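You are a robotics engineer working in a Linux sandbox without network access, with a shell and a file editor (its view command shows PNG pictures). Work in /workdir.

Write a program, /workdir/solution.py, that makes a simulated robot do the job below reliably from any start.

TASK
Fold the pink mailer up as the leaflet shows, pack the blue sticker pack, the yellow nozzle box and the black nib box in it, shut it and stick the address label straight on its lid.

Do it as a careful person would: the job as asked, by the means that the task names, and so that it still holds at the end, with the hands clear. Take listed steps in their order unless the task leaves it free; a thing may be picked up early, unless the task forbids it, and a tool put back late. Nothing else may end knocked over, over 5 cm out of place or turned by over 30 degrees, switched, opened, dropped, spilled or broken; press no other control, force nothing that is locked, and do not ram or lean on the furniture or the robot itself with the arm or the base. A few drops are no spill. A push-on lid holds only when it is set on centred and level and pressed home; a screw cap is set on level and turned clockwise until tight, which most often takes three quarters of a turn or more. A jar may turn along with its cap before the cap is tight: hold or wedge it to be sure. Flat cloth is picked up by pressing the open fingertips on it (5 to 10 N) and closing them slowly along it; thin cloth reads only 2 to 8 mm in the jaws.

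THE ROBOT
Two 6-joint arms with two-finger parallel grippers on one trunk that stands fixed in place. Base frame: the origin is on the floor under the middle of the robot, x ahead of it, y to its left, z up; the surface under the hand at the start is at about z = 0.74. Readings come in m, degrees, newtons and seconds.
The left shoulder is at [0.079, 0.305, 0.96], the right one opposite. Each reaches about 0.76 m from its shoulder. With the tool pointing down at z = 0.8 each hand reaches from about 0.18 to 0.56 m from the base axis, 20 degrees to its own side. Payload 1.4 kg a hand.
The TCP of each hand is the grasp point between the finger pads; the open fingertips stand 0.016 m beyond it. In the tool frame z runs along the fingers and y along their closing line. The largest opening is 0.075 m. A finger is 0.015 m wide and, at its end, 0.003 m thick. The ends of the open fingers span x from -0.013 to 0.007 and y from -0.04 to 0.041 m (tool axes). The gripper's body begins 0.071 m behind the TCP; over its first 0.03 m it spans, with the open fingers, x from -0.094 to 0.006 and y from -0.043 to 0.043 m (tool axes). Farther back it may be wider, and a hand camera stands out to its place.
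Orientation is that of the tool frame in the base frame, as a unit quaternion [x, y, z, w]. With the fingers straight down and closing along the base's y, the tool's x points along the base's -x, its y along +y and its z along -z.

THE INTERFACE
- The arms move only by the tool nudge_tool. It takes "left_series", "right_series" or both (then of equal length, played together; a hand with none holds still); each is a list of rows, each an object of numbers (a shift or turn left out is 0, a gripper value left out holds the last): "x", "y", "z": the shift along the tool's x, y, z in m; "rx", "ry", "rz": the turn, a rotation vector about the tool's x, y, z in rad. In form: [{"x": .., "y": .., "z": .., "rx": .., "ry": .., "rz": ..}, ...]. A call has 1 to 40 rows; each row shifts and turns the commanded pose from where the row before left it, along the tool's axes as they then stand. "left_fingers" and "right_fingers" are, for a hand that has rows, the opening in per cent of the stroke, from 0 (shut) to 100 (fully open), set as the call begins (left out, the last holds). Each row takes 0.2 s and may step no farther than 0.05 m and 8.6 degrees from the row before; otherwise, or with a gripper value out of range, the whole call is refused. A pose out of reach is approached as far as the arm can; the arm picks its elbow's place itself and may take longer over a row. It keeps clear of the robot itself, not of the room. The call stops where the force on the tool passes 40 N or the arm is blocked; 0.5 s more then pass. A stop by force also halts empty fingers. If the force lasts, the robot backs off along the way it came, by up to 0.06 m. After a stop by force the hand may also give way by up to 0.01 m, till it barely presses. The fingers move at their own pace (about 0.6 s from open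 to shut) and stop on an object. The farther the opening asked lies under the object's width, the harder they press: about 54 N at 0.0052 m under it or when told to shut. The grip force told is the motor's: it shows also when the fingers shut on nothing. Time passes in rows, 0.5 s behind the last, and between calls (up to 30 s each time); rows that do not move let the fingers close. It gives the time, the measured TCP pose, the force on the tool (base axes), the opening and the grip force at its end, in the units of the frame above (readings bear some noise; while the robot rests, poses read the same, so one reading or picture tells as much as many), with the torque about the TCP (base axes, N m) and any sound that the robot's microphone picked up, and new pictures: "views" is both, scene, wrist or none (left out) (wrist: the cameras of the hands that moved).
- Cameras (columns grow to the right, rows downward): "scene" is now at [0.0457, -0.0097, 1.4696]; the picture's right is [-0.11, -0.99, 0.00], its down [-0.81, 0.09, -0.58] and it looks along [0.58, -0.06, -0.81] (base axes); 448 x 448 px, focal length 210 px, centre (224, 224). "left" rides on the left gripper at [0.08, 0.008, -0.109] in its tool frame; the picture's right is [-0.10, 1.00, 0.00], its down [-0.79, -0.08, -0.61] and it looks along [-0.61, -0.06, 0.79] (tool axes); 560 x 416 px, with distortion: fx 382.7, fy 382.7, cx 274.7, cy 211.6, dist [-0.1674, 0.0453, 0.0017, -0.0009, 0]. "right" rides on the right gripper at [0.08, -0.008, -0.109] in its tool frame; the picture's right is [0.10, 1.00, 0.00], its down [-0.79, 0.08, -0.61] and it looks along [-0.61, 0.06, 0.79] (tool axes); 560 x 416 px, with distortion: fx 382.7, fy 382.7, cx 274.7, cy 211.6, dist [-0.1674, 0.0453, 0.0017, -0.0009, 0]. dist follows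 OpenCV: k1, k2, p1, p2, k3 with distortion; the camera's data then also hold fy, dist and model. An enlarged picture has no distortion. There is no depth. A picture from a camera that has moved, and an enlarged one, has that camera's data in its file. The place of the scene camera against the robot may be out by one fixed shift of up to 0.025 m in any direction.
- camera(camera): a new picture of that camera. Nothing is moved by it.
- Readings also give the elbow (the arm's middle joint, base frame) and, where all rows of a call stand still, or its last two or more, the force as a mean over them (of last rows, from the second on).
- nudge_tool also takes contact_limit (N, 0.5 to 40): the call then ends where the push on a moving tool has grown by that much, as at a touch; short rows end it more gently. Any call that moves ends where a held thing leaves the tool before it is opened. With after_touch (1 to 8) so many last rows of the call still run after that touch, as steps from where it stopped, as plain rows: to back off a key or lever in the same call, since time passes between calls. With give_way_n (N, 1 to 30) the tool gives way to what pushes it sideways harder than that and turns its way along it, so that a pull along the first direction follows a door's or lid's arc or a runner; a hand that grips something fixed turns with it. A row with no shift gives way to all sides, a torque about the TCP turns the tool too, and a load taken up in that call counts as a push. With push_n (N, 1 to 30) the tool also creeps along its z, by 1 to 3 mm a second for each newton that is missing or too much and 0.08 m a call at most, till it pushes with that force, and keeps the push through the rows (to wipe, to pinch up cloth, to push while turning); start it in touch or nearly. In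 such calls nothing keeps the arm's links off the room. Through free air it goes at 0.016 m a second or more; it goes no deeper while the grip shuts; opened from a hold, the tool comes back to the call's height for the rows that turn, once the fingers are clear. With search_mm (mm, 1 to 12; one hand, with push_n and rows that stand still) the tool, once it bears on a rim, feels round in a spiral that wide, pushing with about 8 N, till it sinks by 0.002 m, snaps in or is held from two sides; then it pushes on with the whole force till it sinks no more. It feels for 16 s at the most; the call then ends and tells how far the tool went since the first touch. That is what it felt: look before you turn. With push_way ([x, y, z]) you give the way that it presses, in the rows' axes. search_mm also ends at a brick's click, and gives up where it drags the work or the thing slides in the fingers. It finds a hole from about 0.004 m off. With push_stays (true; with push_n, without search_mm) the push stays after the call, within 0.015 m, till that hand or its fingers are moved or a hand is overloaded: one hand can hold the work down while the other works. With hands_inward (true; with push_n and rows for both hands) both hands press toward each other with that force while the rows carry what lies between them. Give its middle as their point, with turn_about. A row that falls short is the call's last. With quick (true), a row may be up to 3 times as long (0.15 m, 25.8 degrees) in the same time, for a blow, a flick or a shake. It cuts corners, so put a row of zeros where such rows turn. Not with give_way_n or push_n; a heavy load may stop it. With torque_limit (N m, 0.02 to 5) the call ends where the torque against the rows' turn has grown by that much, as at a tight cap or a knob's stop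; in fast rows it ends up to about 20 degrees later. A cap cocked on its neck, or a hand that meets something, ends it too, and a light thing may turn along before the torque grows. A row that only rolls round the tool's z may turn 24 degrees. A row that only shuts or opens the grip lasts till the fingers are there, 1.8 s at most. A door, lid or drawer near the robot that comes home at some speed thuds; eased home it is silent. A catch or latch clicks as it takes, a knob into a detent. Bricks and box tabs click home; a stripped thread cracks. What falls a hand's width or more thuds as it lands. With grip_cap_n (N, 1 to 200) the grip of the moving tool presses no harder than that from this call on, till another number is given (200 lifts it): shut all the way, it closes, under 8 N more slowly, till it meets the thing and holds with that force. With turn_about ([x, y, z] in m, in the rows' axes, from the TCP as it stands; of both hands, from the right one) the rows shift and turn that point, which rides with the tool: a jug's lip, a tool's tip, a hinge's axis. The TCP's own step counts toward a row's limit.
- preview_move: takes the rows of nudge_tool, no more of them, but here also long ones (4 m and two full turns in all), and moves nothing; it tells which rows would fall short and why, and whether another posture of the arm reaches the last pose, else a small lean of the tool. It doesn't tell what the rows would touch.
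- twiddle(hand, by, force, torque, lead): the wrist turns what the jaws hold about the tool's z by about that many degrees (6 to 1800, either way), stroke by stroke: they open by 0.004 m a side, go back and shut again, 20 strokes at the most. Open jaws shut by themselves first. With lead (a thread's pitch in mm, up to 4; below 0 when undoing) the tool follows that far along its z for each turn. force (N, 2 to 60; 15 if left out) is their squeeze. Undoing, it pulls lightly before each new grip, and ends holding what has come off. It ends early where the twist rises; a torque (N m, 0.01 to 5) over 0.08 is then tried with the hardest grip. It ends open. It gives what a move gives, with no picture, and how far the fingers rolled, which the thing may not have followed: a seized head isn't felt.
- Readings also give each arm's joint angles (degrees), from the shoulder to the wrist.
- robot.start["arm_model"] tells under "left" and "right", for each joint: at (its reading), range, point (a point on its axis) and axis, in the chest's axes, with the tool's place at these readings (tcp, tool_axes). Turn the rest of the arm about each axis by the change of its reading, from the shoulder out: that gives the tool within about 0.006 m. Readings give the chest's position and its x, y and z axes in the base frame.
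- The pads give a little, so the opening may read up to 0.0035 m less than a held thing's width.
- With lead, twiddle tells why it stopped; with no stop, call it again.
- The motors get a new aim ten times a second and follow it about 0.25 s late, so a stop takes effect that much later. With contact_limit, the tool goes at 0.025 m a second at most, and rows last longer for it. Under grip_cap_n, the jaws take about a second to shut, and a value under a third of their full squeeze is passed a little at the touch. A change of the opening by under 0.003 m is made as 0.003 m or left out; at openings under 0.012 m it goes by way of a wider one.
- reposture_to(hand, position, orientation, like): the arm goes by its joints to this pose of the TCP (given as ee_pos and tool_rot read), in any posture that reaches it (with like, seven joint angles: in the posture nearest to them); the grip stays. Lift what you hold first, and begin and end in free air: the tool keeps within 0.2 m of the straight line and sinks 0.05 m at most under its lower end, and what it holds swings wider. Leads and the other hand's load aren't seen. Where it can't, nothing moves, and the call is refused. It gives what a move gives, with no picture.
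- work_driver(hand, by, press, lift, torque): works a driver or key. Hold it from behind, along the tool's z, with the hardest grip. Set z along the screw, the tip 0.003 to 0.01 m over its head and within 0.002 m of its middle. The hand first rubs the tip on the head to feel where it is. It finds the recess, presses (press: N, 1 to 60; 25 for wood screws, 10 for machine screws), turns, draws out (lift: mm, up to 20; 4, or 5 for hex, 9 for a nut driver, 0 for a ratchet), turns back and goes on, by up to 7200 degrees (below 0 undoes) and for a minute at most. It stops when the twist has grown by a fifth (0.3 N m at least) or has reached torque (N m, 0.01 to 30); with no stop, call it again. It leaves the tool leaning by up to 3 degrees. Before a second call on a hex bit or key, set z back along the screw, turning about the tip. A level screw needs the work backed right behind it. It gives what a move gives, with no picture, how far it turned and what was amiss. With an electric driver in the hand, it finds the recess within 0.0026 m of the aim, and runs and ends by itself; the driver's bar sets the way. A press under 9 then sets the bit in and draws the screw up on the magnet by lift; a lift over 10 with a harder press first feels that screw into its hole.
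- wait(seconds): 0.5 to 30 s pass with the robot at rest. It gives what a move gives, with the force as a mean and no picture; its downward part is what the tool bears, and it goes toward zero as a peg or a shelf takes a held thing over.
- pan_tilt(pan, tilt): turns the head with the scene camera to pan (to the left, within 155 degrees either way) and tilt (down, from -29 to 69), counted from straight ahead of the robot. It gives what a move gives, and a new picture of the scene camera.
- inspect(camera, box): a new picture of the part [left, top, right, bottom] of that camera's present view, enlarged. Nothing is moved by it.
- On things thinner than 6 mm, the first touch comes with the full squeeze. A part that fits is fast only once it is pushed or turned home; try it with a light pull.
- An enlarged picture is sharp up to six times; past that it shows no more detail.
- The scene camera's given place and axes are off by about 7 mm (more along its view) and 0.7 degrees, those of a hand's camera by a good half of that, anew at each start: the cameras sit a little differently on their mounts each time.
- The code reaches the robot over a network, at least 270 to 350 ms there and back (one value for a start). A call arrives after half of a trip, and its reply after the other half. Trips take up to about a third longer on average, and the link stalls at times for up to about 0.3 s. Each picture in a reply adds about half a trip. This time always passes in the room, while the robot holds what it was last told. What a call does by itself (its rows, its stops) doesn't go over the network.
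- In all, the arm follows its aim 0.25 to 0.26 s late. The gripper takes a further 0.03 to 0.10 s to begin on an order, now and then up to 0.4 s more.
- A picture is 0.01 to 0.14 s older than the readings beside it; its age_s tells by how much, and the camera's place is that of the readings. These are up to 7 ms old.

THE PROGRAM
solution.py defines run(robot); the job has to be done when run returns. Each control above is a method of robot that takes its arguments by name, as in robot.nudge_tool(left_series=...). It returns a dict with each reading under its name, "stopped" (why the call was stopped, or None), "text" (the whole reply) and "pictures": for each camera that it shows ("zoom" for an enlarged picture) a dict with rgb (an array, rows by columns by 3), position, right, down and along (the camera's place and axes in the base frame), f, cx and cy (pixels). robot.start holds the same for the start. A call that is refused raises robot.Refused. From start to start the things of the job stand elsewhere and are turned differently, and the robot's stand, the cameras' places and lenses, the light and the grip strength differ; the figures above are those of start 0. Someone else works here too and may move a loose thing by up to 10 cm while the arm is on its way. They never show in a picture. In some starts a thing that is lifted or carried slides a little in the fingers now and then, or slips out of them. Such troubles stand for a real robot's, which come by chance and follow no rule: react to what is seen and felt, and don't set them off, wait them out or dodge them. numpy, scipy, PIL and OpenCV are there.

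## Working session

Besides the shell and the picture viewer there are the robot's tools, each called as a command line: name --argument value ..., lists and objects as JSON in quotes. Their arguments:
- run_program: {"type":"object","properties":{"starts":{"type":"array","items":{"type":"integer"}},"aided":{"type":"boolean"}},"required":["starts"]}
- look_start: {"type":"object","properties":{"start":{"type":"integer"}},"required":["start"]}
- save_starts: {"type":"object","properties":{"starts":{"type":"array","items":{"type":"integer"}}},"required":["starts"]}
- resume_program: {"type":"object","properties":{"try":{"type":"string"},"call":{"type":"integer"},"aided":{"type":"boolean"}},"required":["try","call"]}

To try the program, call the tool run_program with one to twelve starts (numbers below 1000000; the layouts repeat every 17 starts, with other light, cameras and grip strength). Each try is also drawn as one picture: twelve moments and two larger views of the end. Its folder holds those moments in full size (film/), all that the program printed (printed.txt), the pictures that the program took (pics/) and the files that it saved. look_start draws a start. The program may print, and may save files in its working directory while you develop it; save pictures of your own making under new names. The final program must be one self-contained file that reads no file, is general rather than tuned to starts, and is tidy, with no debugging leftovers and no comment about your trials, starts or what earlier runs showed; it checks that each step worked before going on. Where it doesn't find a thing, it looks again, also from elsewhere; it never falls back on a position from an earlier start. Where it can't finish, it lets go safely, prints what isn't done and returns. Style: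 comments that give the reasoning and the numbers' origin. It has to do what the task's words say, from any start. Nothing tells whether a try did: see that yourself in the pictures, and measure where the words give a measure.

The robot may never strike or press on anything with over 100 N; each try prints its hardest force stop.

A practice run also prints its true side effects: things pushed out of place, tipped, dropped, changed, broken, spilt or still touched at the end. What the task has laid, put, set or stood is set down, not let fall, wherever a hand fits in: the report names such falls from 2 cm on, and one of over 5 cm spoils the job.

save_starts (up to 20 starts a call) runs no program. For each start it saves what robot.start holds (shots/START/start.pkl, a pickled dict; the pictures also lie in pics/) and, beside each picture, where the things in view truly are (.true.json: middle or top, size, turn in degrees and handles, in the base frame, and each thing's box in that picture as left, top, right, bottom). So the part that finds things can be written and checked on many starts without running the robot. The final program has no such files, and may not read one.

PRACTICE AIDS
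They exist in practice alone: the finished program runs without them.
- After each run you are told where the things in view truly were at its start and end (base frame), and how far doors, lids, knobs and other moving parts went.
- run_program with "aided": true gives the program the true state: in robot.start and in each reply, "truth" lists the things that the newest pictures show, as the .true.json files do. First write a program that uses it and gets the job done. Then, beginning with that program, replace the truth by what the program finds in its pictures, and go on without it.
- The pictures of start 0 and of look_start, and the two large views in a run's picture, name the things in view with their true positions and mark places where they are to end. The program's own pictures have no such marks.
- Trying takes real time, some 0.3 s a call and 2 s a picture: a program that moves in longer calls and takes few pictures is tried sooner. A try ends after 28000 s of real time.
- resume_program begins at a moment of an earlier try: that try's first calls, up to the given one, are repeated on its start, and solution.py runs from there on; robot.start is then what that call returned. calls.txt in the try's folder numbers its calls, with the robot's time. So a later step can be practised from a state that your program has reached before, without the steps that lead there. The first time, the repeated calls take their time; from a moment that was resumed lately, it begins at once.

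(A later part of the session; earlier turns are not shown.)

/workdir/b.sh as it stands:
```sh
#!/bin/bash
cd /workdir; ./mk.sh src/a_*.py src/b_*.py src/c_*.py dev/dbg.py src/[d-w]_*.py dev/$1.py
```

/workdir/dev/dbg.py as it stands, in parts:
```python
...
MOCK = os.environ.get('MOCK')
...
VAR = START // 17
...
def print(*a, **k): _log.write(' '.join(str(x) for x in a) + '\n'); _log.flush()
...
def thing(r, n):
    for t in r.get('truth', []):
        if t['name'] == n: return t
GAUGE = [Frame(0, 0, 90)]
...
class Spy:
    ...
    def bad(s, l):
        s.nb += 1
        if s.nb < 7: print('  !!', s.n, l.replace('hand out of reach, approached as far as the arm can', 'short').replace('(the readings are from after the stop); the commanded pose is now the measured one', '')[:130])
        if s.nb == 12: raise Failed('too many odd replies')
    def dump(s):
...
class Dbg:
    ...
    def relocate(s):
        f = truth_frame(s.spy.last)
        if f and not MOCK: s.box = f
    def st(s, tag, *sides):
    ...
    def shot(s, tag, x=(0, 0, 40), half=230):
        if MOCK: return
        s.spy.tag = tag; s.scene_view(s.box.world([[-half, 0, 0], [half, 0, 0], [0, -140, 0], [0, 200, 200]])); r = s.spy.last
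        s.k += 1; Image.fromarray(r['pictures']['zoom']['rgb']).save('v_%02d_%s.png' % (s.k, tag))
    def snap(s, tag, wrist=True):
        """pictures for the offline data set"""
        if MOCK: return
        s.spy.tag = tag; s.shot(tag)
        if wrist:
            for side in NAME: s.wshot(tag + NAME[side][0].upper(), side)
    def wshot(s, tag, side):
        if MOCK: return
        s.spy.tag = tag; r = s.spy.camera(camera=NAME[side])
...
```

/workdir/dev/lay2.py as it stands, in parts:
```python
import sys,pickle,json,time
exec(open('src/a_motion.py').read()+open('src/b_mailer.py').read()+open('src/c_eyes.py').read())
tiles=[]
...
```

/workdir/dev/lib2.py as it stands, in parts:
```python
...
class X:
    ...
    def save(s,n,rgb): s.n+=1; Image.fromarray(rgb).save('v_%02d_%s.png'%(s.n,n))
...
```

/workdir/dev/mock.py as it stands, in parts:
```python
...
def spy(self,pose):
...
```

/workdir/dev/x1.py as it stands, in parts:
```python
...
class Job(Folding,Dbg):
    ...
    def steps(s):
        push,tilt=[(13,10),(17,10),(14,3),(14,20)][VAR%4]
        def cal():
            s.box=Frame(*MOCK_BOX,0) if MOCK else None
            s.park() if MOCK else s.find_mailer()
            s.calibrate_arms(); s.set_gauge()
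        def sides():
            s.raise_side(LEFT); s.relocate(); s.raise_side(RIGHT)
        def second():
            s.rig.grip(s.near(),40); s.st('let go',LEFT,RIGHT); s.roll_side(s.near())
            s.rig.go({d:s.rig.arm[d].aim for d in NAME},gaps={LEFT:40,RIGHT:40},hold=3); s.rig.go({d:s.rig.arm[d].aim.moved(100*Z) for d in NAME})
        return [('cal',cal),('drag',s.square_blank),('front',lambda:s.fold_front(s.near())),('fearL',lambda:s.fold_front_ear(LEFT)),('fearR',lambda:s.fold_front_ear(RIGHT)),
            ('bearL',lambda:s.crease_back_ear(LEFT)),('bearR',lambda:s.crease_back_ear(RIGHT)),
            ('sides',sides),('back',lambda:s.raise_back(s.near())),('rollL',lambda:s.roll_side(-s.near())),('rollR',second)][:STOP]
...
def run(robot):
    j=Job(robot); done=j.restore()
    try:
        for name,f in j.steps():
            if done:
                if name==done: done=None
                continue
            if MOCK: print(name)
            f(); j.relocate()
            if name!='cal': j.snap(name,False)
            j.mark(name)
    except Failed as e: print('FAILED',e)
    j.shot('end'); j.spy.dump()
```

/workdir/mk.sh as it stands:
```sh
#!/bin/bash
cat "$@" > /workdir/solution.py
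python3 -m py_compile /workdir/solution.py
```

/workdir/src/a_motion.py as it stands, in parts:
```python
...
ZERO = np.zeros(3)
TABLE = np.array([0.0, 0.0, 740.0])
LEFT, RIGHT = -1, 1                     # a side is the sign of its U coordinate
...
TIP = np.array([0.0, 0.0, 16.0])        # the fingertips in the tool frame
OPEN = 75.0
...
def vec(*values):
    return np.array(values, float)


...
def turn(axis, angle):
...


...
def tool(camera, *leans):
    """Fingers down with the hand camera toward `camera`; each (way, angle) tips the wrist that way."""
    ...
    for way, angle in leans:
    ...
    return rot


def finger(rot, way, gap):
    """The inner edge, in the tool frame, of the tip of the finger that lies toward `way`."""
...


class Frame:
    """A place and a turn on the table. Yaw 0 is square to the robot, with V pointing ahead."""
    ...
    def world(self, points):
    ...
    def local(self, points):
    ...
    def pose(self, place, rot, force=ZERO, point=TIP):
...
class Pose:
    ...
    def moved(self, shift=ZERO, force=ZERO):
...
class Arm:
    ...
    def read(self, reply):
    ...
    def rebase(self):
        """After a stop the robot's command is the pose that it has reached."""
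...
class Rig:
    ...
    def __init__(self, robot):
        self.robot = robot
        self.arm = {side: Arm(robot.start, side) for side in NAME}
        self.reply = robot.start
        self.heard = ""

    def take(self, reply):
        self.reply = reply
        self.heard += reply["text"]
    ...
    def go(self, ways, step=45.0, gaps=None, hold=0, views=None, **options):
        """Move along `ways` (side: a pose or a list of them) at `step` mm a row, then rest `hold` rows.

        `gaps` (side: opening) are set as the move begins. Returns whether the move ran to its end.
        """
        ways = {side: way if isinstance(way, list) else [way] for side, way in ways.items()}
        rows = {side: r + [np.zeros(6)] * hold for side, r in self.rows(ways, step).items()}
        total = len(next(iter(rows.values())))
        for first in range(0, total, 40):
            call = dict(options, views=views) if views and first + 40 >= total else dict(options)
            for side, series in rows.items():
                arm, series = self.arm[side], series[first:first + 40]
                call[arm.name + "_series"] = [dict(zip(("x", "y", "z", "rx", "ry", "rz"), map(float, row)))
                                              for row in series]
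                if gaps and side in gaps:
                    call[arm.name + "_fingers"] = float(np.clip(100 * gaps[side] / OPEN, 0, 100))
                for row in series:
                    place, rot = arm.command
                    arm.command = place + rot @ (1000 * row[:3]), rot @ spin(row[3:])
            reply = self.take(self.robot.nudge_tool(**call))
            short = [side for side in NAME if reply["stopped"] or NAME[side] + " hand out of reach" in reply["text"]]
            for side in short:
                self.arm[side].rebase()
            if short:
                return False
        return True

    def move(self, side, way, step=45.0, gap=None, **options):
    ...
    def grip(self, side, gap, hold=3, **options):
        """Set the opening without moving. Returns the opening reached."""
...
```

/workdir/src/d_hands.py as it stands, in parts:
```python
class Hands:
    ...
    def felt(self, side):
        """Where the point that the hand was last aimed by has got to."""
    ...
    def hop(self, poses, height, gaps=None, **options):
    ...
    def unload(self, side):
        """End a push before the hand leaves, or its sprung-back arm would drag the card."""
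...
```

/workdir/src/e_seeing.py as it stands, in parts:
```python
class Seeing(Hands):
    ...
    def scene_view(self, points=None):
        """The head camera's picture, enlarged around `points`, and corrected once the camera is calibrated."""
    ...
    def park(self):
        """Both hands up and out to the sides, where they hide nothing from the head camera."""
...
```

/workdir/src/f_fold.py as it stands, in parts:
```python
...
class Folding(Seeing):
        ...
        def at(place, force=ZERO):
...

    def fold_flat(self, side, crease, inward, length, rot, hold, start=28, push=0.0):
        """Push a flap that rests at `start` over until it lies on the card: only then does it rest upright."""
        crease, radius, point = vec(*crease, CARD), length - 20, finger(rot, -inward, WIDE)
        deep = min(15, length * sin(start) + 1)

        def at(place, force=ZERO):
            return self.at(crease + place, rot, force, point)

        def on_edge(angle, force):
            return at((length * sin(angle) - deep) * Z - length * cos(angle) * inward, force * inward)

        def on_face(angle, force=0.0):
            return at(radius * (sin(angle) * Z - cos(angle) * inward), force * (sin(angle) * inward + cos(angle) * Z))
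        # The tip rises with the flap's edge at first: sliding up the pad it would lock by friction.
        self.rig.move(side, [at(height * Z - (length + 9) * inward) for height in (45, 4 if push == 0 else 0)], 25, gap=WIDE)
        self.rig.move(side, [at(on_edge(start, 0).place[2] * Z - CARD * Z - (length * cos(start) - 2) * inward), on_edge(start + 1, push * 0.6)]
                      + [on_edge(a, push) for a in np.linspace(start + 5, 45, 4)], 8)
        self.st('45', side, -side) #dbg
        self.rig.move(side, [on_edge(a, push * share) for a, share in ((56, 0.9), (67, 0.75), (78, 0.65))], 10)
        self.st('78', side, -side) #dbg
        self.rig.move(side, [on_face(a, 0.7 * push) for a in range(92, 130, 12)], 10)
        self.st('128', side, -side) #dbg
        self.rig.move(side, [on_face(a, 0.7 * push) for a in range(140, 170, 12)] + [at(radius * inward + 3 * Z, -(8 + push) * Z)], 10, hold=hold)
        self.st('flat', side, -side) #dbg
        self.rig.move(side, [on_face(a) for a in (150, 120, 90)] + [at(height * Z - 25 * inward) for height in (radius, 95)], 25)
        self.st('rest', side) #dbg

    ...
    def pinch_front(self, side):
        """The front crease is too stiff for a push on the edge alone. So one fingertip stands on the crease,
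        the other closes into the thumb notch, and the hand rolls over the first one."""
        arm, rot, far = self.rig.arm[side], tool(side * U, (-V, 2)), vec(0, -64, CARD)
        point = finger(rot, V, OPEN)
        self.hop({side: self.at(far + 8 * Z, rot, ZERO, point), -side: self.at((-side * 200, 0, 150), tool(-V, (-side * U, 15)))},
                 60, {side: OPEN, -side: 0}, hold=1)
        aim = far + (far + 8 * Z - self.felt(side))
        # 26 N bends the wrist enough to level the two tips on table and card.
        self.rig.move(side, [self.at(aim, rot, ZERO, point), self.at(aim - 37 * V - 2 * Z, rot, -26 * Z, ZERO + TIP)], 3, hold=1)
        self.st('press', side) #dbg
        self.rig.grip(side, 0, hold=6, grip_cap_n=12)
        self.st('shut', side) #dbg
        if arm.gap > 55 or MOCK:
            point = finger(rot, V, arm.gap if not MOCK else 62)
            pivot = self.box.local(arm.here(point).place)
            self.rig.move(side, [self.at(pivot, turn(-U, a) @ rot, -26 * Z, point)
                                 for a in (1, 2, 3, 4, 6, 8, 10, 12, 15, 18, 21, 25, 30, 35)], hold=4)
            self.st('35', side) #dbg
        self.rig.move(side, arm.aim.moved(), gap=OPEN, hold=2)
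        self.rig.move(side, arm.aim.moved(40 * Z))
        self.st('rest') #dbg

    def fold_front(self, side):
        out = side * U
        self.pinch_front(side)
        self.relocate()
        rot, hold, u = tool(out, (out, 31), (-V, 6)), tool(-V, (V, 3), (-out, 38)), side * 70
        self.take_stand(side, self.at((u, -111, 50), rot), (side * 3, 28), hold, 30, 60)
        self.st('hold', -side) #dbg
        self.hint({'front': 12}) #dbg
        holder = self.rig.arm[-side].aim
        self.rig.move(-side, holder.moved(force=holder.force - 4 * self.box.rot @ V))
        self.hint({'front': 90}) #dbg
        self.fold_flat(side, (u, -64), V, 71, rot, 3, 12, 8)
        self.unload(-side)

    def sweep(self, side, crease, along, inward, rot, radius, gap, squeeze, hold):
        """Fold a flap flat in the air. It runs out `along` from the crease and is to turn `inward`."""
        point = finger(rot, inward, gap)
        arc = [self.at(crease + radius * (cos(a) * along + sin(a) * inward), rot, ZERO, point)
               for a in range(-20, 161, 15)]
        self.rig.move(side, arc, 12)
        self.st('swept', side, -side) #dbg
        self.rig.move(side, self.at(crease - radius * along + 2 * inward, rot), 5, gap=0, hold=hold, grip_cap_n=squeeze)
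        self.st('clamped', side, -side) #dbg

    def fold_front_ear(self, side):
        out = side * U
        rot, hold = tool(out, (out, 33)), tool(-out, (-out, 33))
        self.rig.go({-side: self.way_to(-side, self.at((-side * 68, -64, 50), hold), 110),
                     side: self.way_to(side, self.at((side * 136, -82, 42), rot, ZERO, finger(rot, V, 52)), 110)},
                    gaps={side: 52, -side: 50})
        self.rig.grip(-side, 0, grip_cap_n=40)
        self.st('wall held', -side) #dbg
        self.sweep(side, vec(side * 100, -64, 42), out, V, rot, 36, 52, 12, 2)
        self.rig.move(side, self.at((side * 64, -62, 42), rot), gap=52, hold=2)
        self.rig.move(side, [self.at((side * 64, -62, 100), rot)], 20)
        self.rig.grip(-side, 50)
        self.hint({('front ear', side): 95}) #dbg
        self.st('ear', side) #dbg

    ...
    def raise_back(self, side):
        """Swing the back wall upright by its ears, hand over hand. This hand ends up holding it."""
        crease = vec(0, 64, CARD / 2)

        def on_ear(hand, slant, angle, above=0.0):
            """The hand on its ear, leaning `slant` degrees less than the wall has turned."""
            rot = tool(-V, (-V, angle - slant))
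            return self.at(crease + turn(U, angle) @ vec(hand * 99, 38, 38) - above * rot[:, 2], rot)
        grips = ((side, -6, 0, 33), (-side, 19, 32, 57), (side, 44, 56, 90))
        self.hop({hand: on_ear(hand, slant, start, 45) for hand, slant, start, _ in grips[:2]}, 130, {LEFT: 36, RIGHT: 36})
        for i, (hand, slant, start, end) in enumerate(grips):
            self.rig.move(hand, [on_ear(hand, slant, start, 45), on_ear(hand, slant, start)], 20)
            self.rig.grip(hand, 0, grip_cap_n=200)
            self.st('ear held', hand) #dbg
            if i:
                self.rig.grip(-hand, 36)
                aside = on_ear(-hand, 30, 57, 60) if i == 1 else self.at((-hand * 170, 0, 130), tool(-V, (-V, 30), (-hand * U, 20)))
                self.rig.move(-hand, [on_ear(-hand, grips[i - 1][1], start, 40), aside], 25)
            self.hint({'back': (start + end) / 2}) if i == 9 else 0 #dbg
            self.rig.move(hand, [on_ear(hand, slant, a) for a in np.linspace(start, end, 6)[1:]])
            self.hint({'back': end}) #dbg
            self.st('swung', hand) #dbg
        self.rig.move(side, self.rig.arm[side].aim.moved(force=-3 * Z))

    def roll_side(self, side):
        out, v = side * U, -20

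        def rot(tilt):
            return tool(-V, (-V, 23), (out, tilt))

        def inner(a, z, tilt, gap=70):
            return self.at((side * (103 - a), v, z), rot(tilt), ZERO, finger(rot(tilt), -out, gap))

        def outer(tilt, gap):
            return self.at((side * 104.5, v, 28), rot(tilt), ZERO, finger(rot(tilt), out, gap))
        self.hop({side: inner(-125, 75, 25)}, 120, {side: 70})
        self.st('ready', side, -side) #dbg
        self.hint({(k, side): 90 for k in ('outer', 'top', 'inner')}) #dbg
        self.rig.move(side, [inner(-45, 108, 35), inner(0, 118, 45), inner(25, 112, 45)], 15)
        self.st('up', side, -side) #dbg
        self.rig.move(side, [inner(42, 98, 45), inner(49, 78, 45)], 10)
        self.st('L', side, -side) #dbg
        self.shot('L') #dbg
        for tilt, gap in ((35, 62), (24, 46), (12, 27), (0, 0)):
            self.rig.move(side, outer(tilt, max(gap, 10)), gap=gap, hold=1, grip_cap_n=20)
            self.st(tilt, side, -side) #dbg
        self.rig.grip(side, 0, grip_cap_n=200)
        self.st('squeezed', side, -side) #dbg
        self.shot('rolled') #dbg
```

```bash
cd /workdir; python3 - <<'E'
p='src/a_motion.py'; s=open(p).read()
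s=s.replace("""        self.heard = ""

    def take""","""        self.heard = ""
        self.slack = {}                 # holds that a stop has undone, to be taken up with the next move

    def take""")
s=s.replace("""        ways = {side: way if isinstance(way, list) else [way] for side, way in ways.items()}
""","""        moving = list(ways)
        ways = {side: way if isinstance(way, list) else [way] for side, way in {**self.slack, **ways}.items()}
        self.slack = {}
""")
s=s.replace("""            for side in short:
                self.arm[side].rebase()
""","""            for side in short:
                if side not in moving and self.arm[side].aim.force.any():
                    self.slack[side] = self.arm[side].aim
                self.arm[side].rebase()
""")
open(p,'w').write(s)
p='src/f_fold.py'; s=open(p).read()
s=s.replace("def fold_flat(self, side, crease, inward, length, rot, hold, start=28, push=0.0):","def fold_flat(self, side, crease, inward, length, rot, hold, start=28, push=0.0, end=180):")
s=s.replace("""        self.rig.move(side, [on_face(a, 0.7 * push) for a in range(140, 170, 12)] + [at(radius * inward + 3 * Z, -(8 + push) * Z)], 10, hold=hold)
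""","""        flat = [on_face(a) for a in range(140, 170, 12)] + [at(radius * inward + 3 * Z, -8 * Z)]
        self.rig.move(side, flat if end == 180 else on_face(end, 0.7 * push), 10, hold=hold)
""")
s=s.replace("[on_face(a) for a in (150, 120, 90)]","[on_face(a) for a in (min(150, end), 120, 90)]")
s=s.replace("self.fold_flat(side, (u, -64), V, 71, rot, 3, 12, 8)","self.fold_flat(side, (u, -64), V, 71, rot, 30, 12, 8, 138)")
a=s.index("        self.hop({side: self.at(far + 8 * Z"); b=s.index("    def fold_front(self")
s=s[:a]+'''        self.hop({side: self.at(far + 8 * Z, rot, ZERO, point), -side: self.at((-side * 200, 0, 150), tool(-V, (-side * U, 15)))},
                 60, {side: OPEN, -side: 0}, hold=1)
        aim = far + (far + 8 * Z - self.felt(side))
        # 20 N bends the wrist enough to level the two tips on table and card.
        self.rig.move(side, [self.at(aim, rot, ZERO, point), self.at(aim - 37 * V - 2 * Z, rot, -20 * Z)], 3, hold=1)
        self.st('press', side) #dbg
        pinched = self.rig.move(side, arm.aim, gap=0, hold=6, grip_cap_n=12) and arm.gap > 55
        self.st('shut', side) #dbg
        if pinched or MOCK:
            point = finger(rot, V, arm.gap if not MOCK else 62)
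            pivot = self.box.local(arm.here(point).place)
            pinched = self.rig.move(side, [self.at(pivot, turn(-U, a) @ rot, -22 * Z, point)
                                           for a in (1, 2, 3, 4, 6, 8, 10, 12, 15, 18, 21, 25, 30, 35)], hold=8) and arm.gap > 52
            self.st('35', side) #dbg
        self.rig.move(side, arm.aim.moved(), gap=OPEN, hold=2)
        self.rig.move(side, arm.aim.moved(40 * Z))
        self.st('rest') #dbg
        return pinched or MOCK

'''+s[b:]
s=s.replace("""        self.pinch_front(side)
        self.relocate()
""","""        for _ in range(3):
            pinched = self.pinch_front(side)
            self.relocate()
            if pinched:
                break
""")
s=s.replace("for a in range(-20, 161, 15)]","for a in range(-50, 161, 15)]")
s=s.replace("self.at((side * 136, -82, 42), rot, ZERO, finger(rot, V, 52))","self.at((side * 123, -92, 42), rot, ZERO, finger(rot, V, 52))")
s=s.replace("out, V, rot, 36, 52, 12, 2)","out, V, rot, 36, 52, 15, 10)")
s=s.replace("self.rig.move(side, self.rig.arm[side].aim.moved(force=-3 * Z))","self.rig.move(side, self.rig.arm[side].aim.moved(force=-16 * Z), hold=1)\n        self.st('held', side) #dbg")
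a=s.index("        for tilt, gap in ((35, 62)")
s=s[:a]+'''        for tilt, gap in ((35, 62), (24, 46), (12, 27), (0, 12)):
            for _ in range(3):
                if self.rig.move(side, outer(tilt, gap), gap=gap, hold=2, grip_cap_n=15):
                    break
            self.st(tilt, side, -side) #dbg
        self.rig.grip(side, 0, hold=5, grip_cap_n=15)
        self.st('squeezed', side, -side) #dbg
        for force, z, tilt in ((15, 12, 0), (200, 0, 0), (200, 0, -10), (25, 12, -10), (10, 12, 0)):
            if 'click' in self.rig.heard:
                break
            here = self.box.local(self.rig.arm[side].here().place)
            self.rig.grip(side, 0, hold=3, grip_cap_n=force)
            self.rig.move(side, self.at(here - z * Z, rot(tilt), -min(force, 12) * Z), 3, hold=5)
            self.st((force, z, tilt), side, -side) #dbg
        self.rig.heard = ''
        self.unload(side)
        self.shot('rolled') #dbg
'''
open(p,'w').write(s)
p='dev/dbg.py'; s=open(p).read()
s=s.replace("if s.nb < 7:","if s.nb < 16:").replace("if s.nb == 12:","if s.nb == 30:")
open(p,'w').write(s)
p='dev/x1.py'; s=open(p).read()
s=s.replace("        return [('cal',cal),","""        def label():
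            side=LEFT; arm=s.rig.arm[side]; s.park(); s.spy.camera(camera='scene') if not MOCK else 0
            def lab(tag):
                t=thing(s.spy.last,'address label')
                if t: print('   label',tag,f.local(GAUGE[0].world(vec(*t['centre'])*1000-TABLE)),round(t['yaw']+GAUGE[0].yaw-f.yaw,1),t['tilt'],t.get('foot_top_z'),{k:v for k,v in t.items() if k not in('name','centre','yaw','tilt','foot_top_z','box','size')})
            def see(tag):
                s.st(tag,side)
                if MOCK: return
                s.wshot(tag,side); lab(tag); s.scene_view(arm.here().place+vec([-60,-60,0],[60,60,0])); s.k+=1
                Image.fromarray(s.spy.last['pictures']['zoom']['rgb']).save('v_%02d_%s.png'%(s.k,tag))
            if MOCK: f=Frame(432,340,-12)
            else:
                t=thing(s.spy.last,'address label') or thing(s.spy.start,'address label'); f=Frame(*GAUGE[0].world(vec(*t['centre'])*1000)[:2],t['yaw']+GAUGE[0].yaw)
            skew=max(0,-12-f.yaw); print('label',f.origin,f.yaw,skew); base=tool(-U,(-V,35)); rot=turn(Z,skew)@base
            P=lambda v,z,gap,F=ZERO: f.pose(vec(0,v,z),rot,F,finger(base,-V,gap))
            s.hop({side:f.pose(vec(0,0,190),tool(-V,(-V,5)))},190,{side:75},hold=2,views='wrist')
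            s.hop({side:P(-62,100,40)},150,{side:40}); s.rig.move(side,[P(-55,62,40),P(-36,62,40)],6,hold=1); see('touch')
            s.rig.move(side,P(-32,76,40),4,hold=1); see('lift')
            for g in (26,13,0): s.rig.move(side,P(-32,76,g),gap=g,hold=2,grip_cap_n=200)
            see('shut'); s.rig.move(side,P(-20,120,0),5,hold=1); see('peel'); s.rig.move(side,P(-10,175,0),8,hold=2); see('free')
            f=s.box; B=lambda v,z,r=rot,F=ZERO,p=TIP: s.at((0,v,z),r,F,p)
            s.hop({side:B(3,95)},170); see('over')
            s.rig.move(side,[B(3,62)],6,hold=2); see('land')
            s.rig.move(side,[B(-10,46),B(-18,34),B(-24,16),B(-29,5)],5,hold=1); see('laid')
            b2=tool(-U,(-V,4)); r2=turn(Z,skew)@b2; s.rig.move(side,B(-29,3,r2,-4*Z),hold=1)
            for g in (14,28,42): s.rig.move(side,B(-29,3,r2,-4*Z,finger(b2,V,g)),gap=g,hold=1)
            see('open'); s.rig.move(side,[B(-29,6,r2,ZERO,finger(b2,V,42)),B(-55,6,r2,ZERO,finger(b2,V,42)),B(-55,50,r2,ZERO,finger(b2,V,42))],6); see('off')
            r3=tool(-V,(-V,10)); s.hop({side:B(36,15,r3)},60,{side:30})
            s.rig.move(side,[B(v,z,r3,F*Z) for v in (36,12,-12,-36) for z,F in ((14,0),(3,-8),(3,-8),(14,0))],8); s.rig.move(side,B(-36,110,r3)); see('done')
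        if VAR==1: return [('cal',cal),('drag',s.square_blank),('label',label)]
        return [('cal',cal),""")
s=s.replace("if name!='cal': j.snap(name,False)","if name not in('cal','drag'): j.snap(name,False)")
open(p,'w').write(s)
E
./b.sh x1; python3 dev/mock.py 9 366,-68 | tail -24 | tr '\n' ';'; echo;  python3 dev/mock.py 17 366,-2 | tail -n +8 | tr '\n' ';'
```

```text
  wall held plates=0(l:f+b/front);  clamped plates=0(r:f-b/front);bearL;  flat arms=38(f-b/plate);  rest arms=40(f-b/plate);bearR;  flat arms=38(plate/f+b);  rest arms=40(plate/f+b);sides;back;rollL;  0 plates=0(l:f+b/('outer', -1));  squeezed plates=0(l:f+b/('front ear', -1));  (200, 0, -10) plates=0(l:f+b/('front ear', -1)) arms=25(m5/m5);  (25, 12, -10) arms=25(m5/m5) card=2(l:plate/front) plates=0(l:f+b/('front ear', -1));  (10, 12, 0) arms=31(m5/m5) card=0(l:plate/('front ear', -1)) plates=0(l:f+b/('front ear', -1));rollR;  let go card=0(l:plate/('front ear', -1)) plates=0(l:f+b/('front ear', -1));  0 plates=0(r:f-b/('outer', 1));  squeezed plates=0(r:f+b/('front ear', 1));  (200, 0, -10) arms=17(m5/m5) plates=0(r:f+b/('front ear', 1));  (25, 12, -10) arms=14(m5/m5) card=2(r:plate/front) plates=0(r:f+b/('inner', 1));  (10, 12, 0) arms=14(m5/m5) card=0(r:plate/('front ear', 1)) plates=0(r:f+b/('front ear', 1));time 352;
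label;label [432. 340.   0.] -12 0;time 84;
```

```bash
cd /workdir; python3 - <<'E'
p='src/f_fold.py'; s=open(p).read()
a=s.index("        for force, z, tilt in ((15, 12, 0)"); b=s.index("        self.rig.heard = ''")
s=s[:a]+'''        for force, z, tilt in ((15, 18, 0), (200, 0, 0), (200, 0, -6), (24, 18, 0), (9, 18, 6)):
            if 'click' in self.rig.heard:
                break
            here = self.box.local(self.rig.arm[side].here().place)
            if z:
                here[2] = 42
                self.rig.move(side, self.at(here, rot(tilt)), 8, gap=17, hold=2)
            self.rig.grip(side, 0, hold=5, grip_cap_n=force)
            self.rig.move(side, self.at(here - z * Z, rot(tilt), -min(force, 12) * Z), 3, hold=5)
            self.st((force, z, tilt), side, -side) #dbg
'''+s[b:]
open(p,'w').write(s)
E
./b.sh x1; python3 dev/mock.py 9 366,-68 | tail -12 | tr '\n' ';'
```

```text
rollL;  0 plates=0(l:f+b/('outer', -1));  squeezed plates=0(l:f+b/('front ear', -1));  (200, 0, -6) plates=0(l:f+b/('front ear', -1)) arms=33(m5/m5);  (24, 18, 0) arms=37(m5/m5) plates=0(l:f+b/('outer', -1));  (9, 18, 6) plates=0(l:f+b/('outer', -1));rollR;  0 plates=0(r:f-b/('outer', 1));  squeezed plates=0(r:f+b/('front ear', 1));  (24, 18, 0) plates=0(r:f-b/('outer', 1));  (9, 18, 6) plates=0(r:f+b/('front ear', 1));time 368;
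```

run_program --starts '[9,0,17,31]' --aided true

```text
start 9: the program ran to its end; ended at 414 s after 182 calls; force stops 0; side effects: mo box right inner is still touched; picture: runs/036_start9/film.png
truly, at the start (base frame, m): pink mailer middle [0.432, -0.023, 0.741], turned -64.0 degrees; blue sticker pack middle [0.521, -0.464, 0.756], turned -101.0 degrees; pink mailer inside top [0.435, -0.022, 0.743], turned -64.0 degrees; yellow nozzle box middle [0.605, -0.48, 0.756], turned -101.0 degrees; black nib box middle [0.438, -0.447, 0.756], turned -101.0 degrees; address label middle [0.372, 0.33, 0.815], turned -106.0 degrees; label feeder middle [0.409, 0.319, 0.777], turned -106.0 degrees; pink mailer left inner wall middle [0.339, 0.172, 0.741], turned to 0.0 degrees (shut 90.0, open 0.0); pink mailer left wall top middle [0.355, 0.137, 0.741], turned to 0.0 degrees (shut 90.0, open 0.0); order goods board middle [0.521, -0.464, 0.744], turned -101.0 degrees; pink mailer left outer wall middle [0.372, 0.102, 0.741], turned to 0.0 degrees (shut 90.0, open 0.0); pink mailer left back ear middle [0.465, 0.135, 0.741], turned to 0.0 degrees (shut 90.0, open 0.0); pink mailer left front ear middle [0.288, 0.05, 0.741], turned to -0.0 degrees (shut 90.0, open 0.0); pink mailer left lid wing middle [0.559, 0.169, 0.741], turned to 0.0 degrees (shut 90.0, open 0.0)
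truly, at the end (base frame, m): pink mailer middle [0.319, -0.062, 0.776], turned -93.0 degrees; blue sticker pack middle [0.521, -0.464, 0.756], turned -101.0 degrees; pink mailer inside top [0.323, -0.062, 0.775], turned -93.0 degrees; yellow nozzle box middle [0.605, -0.48, 0.756], turned -101.0 degrees; black nib box middle [0.438, -0.447, 0.756], turned -101.0 degrees; address label middle [0.372, 0.33, 0.815], turned -106.0 degrees; pink mailer right inner wall middle [0.354, -0.184, 0.842], turned to 68.8 degrees (shut 90.0, open 0.0); pink mailer left inner wall middle [0.367, 0.052, 0.84], turned to 71.9 degrees (shut 90.0, open 0.0); pink mailer right front ear middle [0.299, -0.162, 0.831], turned to 89.1 degrees (shut 90.0, open 0.0); pink mailer left front ear middle [0.311, 0.039, 0.831], turned to 89.0 degrees (shut 90.0, open 0.0); pink mailer right wall top middle [0.341, -0.214, 0.825], turned to 32.0 degrees (shut 90.0, open 0.0); pink mailer left wall top middle [0.359, 0.084, 0.825], turned to 33.2 degrees (shut 90.0, open 0.0); pink mailer right outer wall middle [0.326, -0.189, 0.799], turned to 49.7 degrees (shut 90.0, open 0.0); pink mailer left outer wall middle [0.341, 0.062, 0.799], turned to 51.0 degrees (shut 90.0, open 0.0); pink mailer left back ear middle [0.408, 0.034, 0.774], turned to 86.8 degrees (shut 90.0, open 0.0); pink mailer right back ear middle [0.396, -0.171, 0.774], turned to 82.8 degrees (shut 90.0, open 0.0)
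truly, parts that move: pink mailer left inner wall turns from 90 (shut) to 0 (open) degrees: 0 at the start, 0 to 124.6 on the way, 71.9 at the end; pink mailer left wall top turns from 90 (shut) to 0 (open) degrees: 0 at the start, 0 to 60.8 on the way, 33.2 at the end; pink mailer left outer wall turns from 90 (shut) to 0 (open) degrees: 0 at the start, 0 to 90.4 on the way, 51 at the end; pink mailer left back ear turns from 90 (shut) to 0 (open) degrees: 0 at the start, 0 to 172 on the way, 86.8 at the end; pink mailer left front ear turns from 90 (shut) to 0 (open) degrees: -0 at the start, -6.4 to 172 on the way, 89 at the end; pink mailer left lid wing turns from 90 (shut) to 0 (open) degrees: 0 at the start, 0 to 0 on the way, 0 at the end; pink mailer right front ear turns from 90 (shut) to 0 (open) degrees: -0 at the start, -6.4 to 172 on the way, 89.1 at the end; pink mailer right inner wall turns from 90 (shut) to 0 (open) degrees: 0 at the start, -0.1 to 130 on the way, 68.8 at the end

start 0: the program ran to its end; ended at 471 s after 194 calls; force stops 6, the hardest at 45 N; side effects: none; picture: runs/036_start0/film.png
truly, at the start (base frame, m): pink mailer middle [0.367, -0.044, 0.741], turned -120.0 degrees; blue sticker pack middle [0.459, -0.447, 0.756], turned 165.0 degrees; pink mailer inside top [0.371, -0.046, 0.743], turned -120.0 degrees; yellow nozzle box middle [0.436, -0.529, 0.756], turned 165.0 degrees; black nib box middle [0.482, -0.366, 0.756], turned 165.0 degrees; address label middle [0.432, 0.34, 0.815], turned -102.0 degrees; label feeder middle [0.469, 0.331, 0.777], turned -102.0 degrees; pink mailer right inner wall middle [0.258, -0.231, 0.741], turned to 0.0 degrees (shut 90.0, open 0.0); pink mailer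 right wall top middle [0.277, -0.198, 0.741], turned to 0.0 degrees (shut 90.0, open 0.0); pink mailer right outer wall middle [0.297, -0.164, 0.741], turned to 0.0 degrees (shut 90.0, open 0.0); pink mailer right back ear middle [0.387, -0.205, 0.741], turned to 0.0 degrees (shut 90.0, open 0.0); pink mailer right front ear middle [0.218, -0.106, 0.741], turned to -0.0 degrees (shut 90.0, open 0.0); pink mailer right lid wing middle [0.478, -0.247, 0.741], turned to 0.0 degrees (shut 90.0, open 0.0); pink mailer back wall middle [0.453, -0.095, 0.741], turned to -0.0 degrees (shut 90.0, open 0.0); pink mailer left front ear middle [0.348, 0.116, 0.741], turned to -0.0 degrees (shut 90.0, open 0.0); order goods board middle [0.459, -0.447, 0.744], turned 165.0 degrees
truly, at the end (base frame, m): pink mailer middle [0.368, 0.01, 0.741], turned -95.0 degrees; blue sticker pack middle [0.459, -0.447, 0.756], turned 165.0 degrees; pink mailer inside top [0.372, 0.01, 0.743], turned -95.0 degrees; yellow nozzle box middle [0.436, -0.529, 0.756], turned 165.0 degrees; black nib box middle [0.482, -0.366, 0.756], turned 165.0 degrees; address label middle [0.432, 0.34, 0.815], turned -102.0 degrees; pink mailer right wall top middle [0.359, -0.09, 0.813], turned to 78.8 degrees (shut 90.0, open 0.0); pink mailer left lid wing middle [0.443, 0.122, 0.875], turned to 0.1 degrees (shut 90.0, open 0.0); pink mailer right lid wing middle [0.422, -0.114, 0.876], turned to -1.4 degrees (shut 90.0, open 0.0); pink mailer right inner wall middle [0.359, -0.086, 0.779], turned to 100.5 degrees (shut 90.0, open 0.0); pink mailer right outer wall middle [0.359, -0.093, 0.777], turned to 89.7 degrees (shut 90.0, open 0.0); pink mailer right front ear middle [0.325, -0.087, 0.775], turned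 to 89.9 degrees (shut 90.0, open 0.0); pink mailer left front ear middle [0.342, 0.111, 0.775], turned to 92.7 degrees (shut 90.0, open 0.0); pink mailer left back ear middle [0.412, 0.105, 0.776], turned to 92.1 degrees (shut 90.0, open 0.0); pink mailer right back ear middle [0.394, -0.093, 0.776], turned to 89.9 degrees (shut 90.0, open 0.0); pink mailer lid middle [0.432, 0.004, 0.875], turned to -0.7 degrees (shut 90.0, open 0.0)
truly, parts that move: pink mailer right inner wall turns from 90 (shut) to 0 (open) degrees: 0 at the start, 0 to 110.2 on the way, 100.5 at the end; pink mailer right wall top turns from 90 (shut) to 0 (open) degrees: 0 at the start, 0 to 79.6 on the way, 78.8 at the end; pink mailer right outer wall turns from 90 (shut) to 0 (open) degrees: 0 at the start, 0 to 90.7 on the way, 89.7 at the end; pink mailer right back ear turns from 90 (shut) to 0 (open) degrees: 0 at the start, 0 to 172 on the way, 89.9 at the end; pink mailer right front ear turns from 90 (shut) to 0 (open) degrees: -0 at the start, -5.3 to 172 on the way, 89.9 at the end; pink mailer right lid wing turns from 90 (shut) to 0 (open) degrees: 0 at the start, -1.5 to 0.2 on the way, -1.4 at the end; pink mailer back wall turns from 90 (shut) to 0 (open) degrees: -0 at the start, -0.1 to 92.1 on the way, 91.1 at the end; pink mailer left front ear turns from 90 (shut) to 0 (open) degrees: -0 at the start, -5.3 to 172 on the way, 92.7 at the end

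start 17: the program ran to its end; ended at 112 s after 60 calls; force stops 0; side effects: none; picture: runs/036_start17/film.png
truly, at the start (base frame, m): pink mailer middle [0.367, -0.044, 0.741], turned -120.0 degrees; blue sticker pack middle [0.459, -0.447, 0.756], turned 165.0 degrees; pink mailer inside top [0.371, -0.046, 0.743], turned -120.0 degrees; yellow nozzle box middle [0.436, -0.529, 0.756], turned 165.0 degrees; black nib box middle [0.482, -0.366, 0.756], turned 165.0 degrees; address label middle [0.432, 0.34, 0.815], turned -102.0 degrees; label feeder middle [0.469, 0.331, 0.777], turned -102.0 degrees; pink mailer left front ear middle [0.348, 0.116, 0.741], turned to -0.0 degrees (shut 90.0, open 0.0); order goods board middle [0.459, -0.447, 0.744], turned 165.0 degrees; pink mailer left inner wall middle [0.477, 0.142, 0.741], turned to 0.0 degrees (shut 90.0, open 0.0); pink mailer left wall top middle [0.458, 0.109, 0.741], turned to 0.0 degrees (shut 90.0, open 0.0); pink mailer left outer wall middle [0.438, 0.076, 0.741], turned to 0.0 degrees (shut 90.0, open 0.0); pink mailer right inner wall middle [0.258, -0.231, 0.741], turned to 0.0 degrees (shut 90.0, open 0.0); pink mailer front wall middle [0.282, 0.006, 0.741], turned to 0.0 degrees (shut 90.0, open 0.0)
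truly, at the end (base frame, m): pink mailer middle [0.345, -0.052, 0.741], turned -89.0 degrees; blue sticker pack middle [0.459, -0.447, 0.756], turned 165.0 degrees; pink mailer inside top [0.349, -0.052, 0.743], turned -89.0 degrees; yellow nozzle box middle [0.436, -0.529, 0.756], turned 165.0 degrees; black nib box middle [0.482, -0.366, 0.756], turned 165.0 degrees; address label middle [0.344, -0.048, 0.743], turned -89.0 degrees; pink mailer front wall middle [0.246, -0.055, 0.742], turned to 0.1 degrees (shut 90.0, open 0.0); pink mailer back wall middle [0.445, -0.05, 0.742], turned to 0.0 degrees (shut 90.0, open 0.0); pink mailer left outer wall middle [0.342, 0.087, 0.742], turned to 0.0 degrees (shut 90.0, open 0.0); pink mailer right outer wall middle [0.348, -0.191, 0.742], turned to 0.0 degrees (shut 90.0, open 0.0); pink mailer left front ear middle [0.244, 0.074, 0.742], turned to 0.1 degrees (shut 90.0, open 0.0); pink mailer right front ear middle [0.25, -0.183, 0.742], turned to 0.1 degrees (shut 90.0, open 0.0); pink mailer left back ear middle [0.44, 0.079, 0.742], turned to 0.1 degrees (shut 90.0, open 0.0); pink mailer right back ear middle [0.446, -0.178, 0.742], turned to 0.1 degrees (shut 90.0, open 0.0); pink mailer left wall top middle [0.341, 0.126, 0.742], turned to 0.2 degrees (shut 90.0, open 0.0); pink mailer right wall top middle [0.349, -0.23, 0.742], turned to 0.2 degrees (shut 90.0, open 0.0)
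truly, parts that move: pink mailer left front ear turns from 90 (shut) to 0 (open) degrees: -0 at the start, -0 to 0.1 on the way, 0.1 at the end; pink mailer left inner wall turns from 90 (shut) to 0 (open) degrees: 0 at the start, 0 to 0 on the way, -0 at the end; pink mailer left wall top turns from 90 (shut) to 0 (open) degrees: 0 at the start, 0 to 0.3 on the way, 0.2 at the end; pink mailer left outer wall turns from 90 (shut) to 0 (open) degrees: 0 at the start, 0 to 0.1 on the way, 0 at the end; pink mailer right inner wall turns from 90 (shut) to 0 (open) degrees: 0 at the start, 0 to 0 on the way, 0 at the end; pink mailer front wall turns from 90 (shut) to 0 (open) degrees: 0 at the start, 0 to 0.1 on the way, 0.1 at the end; pink mailer right wall top turns from 90 (shut) to 0 (open) degrees: 0 at the start, 0 to 0.3 on the way, 0.2 at the end; pink mailer right back ear turns from 90 (shut) to 0 (open) degrees: 0 at the start, 0 to 0.1 on the way, 0.1 at the end

start 31: the program ran to its end; ended at 113 s after 60 calls; force stops 0; side effects: none; picture: runs/036_start31/film.png
truly, at the start (base frame, m): pink mailer middle [0.415, 0.064, 0.741], turned -97.0 degrees; blue sticker pack middle [0.549, -0.402, 0.756], turned 63.0 degrees; pink mailer inside top [0.419, 0.063, 0.743], turned -97.0 degrees; yellow nozzle box middle [0.473, -0.364, 0.756], turned 63.0 degrees; black nib box middle [0.624, -0.441, 0.756], turned 63.0 degrees; address label middle [0.474, 0.411, 0.815], turned -117.0 degrees; pink mailer front wall middle [0.317, 0.076, 0.741], turned to 0.0 degrees (shut 90.0, open 0.0); pink mailer left front ear middle [0.334, 0.204, 0.741], turned to -0.0 degrees (shut 90.0, open 0.0); pink mailer right front ear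 middle [0.302, -0.052, 0.741], turned to -0.0 degrees (shut 90.0, open 0.0); pink mailer left outer wall middle [0.432, 0.202, 0.741], turned to 0.0 degrees (shut 90.0, open 0.0); pink mailer left wall top middle [0.437, 0.24, 0.741], turned to 0.0 degrees (shut 90.0, open 0.0); pink mailer right outer wall middle [0.398, -0.074, 0.741], turned to 0.0 degrees (shut 90.0, open 0.0); pink mailer back wall middle [0.514, 0.051, 0.741], turned to -0.0 degrees (shut 90.0, open 0.0); pink mailer left inner wall middle [0.442, 0.278, 0.741], turned to 0.0 degrees (shut 90.0, open 0.0); pink mailer right wall top middle [0.393, -0.113, 0.741], turned to 0.0 degrees (shut 90.0, open 0.0); pink mailer left back ear middle [0.529, 0.179, 0.741], turned to 0.0 degrees (shut 90.0, open 0.0)
truly, at the end (base frame, m): pink mailer middle [0.344, 0.0, 0.741], turned -90.0 degrees; blue sticker pack middle [0.549, -0.402, 0.756], turned 63.0 degrees; pink mailer inside top [0.348, 0.0, 0.743], turned -90.0 degrees; yellow nozzle box middle [0.473, -0.364, 0.756], turned 63.0 degrees; black nib box middle [0.624, -0.441, 0.756], turned 63.0 degrees; address label middle [0.34, 0.011, 0.743], turned -76.0 degrees; pink mailer front wall middle [0.245, 0.001, 0.742], turned to 0.1 degrees (shut 90.0, open 0.0); pink mailer back wall middle [0.444, 0.0, 0.741], turned to -0.0 degrees (shut 90.0, open 0.0); pink mailer left outer wall middle [0.346, 0.139, 0.742], turned to 0.0 degrees (shut 90.0, open 0.0); pink mailer right outer wall middle [0.343, -0.139, 0.742], turned to 0.0 degrees (shut 90.0, open 0.0); pink mailer left front ear middle [0.247, 0.13, 0.742], turned to 0.2 degrees (shut 90.0, open 0.0); pink mailer right front ear middle [0.245, -0.128, 0.742], turned to 0.0 degrees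 (shut 90.0, open 0.0); pink mailer left back ear middle [0.444, 0.128, 0.742], turned to 0.1 degrees (shut 90.0, open 0.0); pink mailer left wall top middle [0.346, 0.178, 0.742], turned to 0.7 degrees (shut 90.0, open 0.0); pink mailer right back ear middle [0.442, -0.129, 0.742], turned to 0.1 degrees (shut 90.0, open 0.0); pink mailer right wall top middle [0.343, -0.177, 0.742], turned to 0.3 degrees (shut 90.0, open 0.0)
truly, parts that move: pink mailer front wall turns from 90 (shut) to 0 (open) degrees: 0 at the start, 0 to 0.1 on the way, 0.1 at the end; pink mailer left front ear turns from 90 (shut) to 0 (open) degrees: -0 at the start, -0 to 0.2 on the way, 0.2 at the end; pink mailer right front ear turns from 90 (shut) to 0 (open) degrees: -0 at the start, -0 to -0 on the way, 0 at the end; pink mailer left outer wall turns from 90 (shut) to 0 (open) degrees: 0 at the start, 0 to 0.1 on the way, 0 at the end; pink mailer left wall top turns from 90 (shut) to 0 (open) degrees: 0 at the start, 0 to 1.1 on the way, 0.7 at the end; pink mailer right outer wall turns from 90 (shut) to 0 (open) degrees: 0 at the start, 0 to 0.1 on the way, 0 at the end; pink mailer back wall turns from 90 (shut) to 0 (open) degrees: -0 at the start, -0 to -0 on the way, -0 at the end; pink mailer left inner wall turns from 90 (shut) to 0 (open) degrees: 0 at the start, 0 to 0 on the way, -0 at the end
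```

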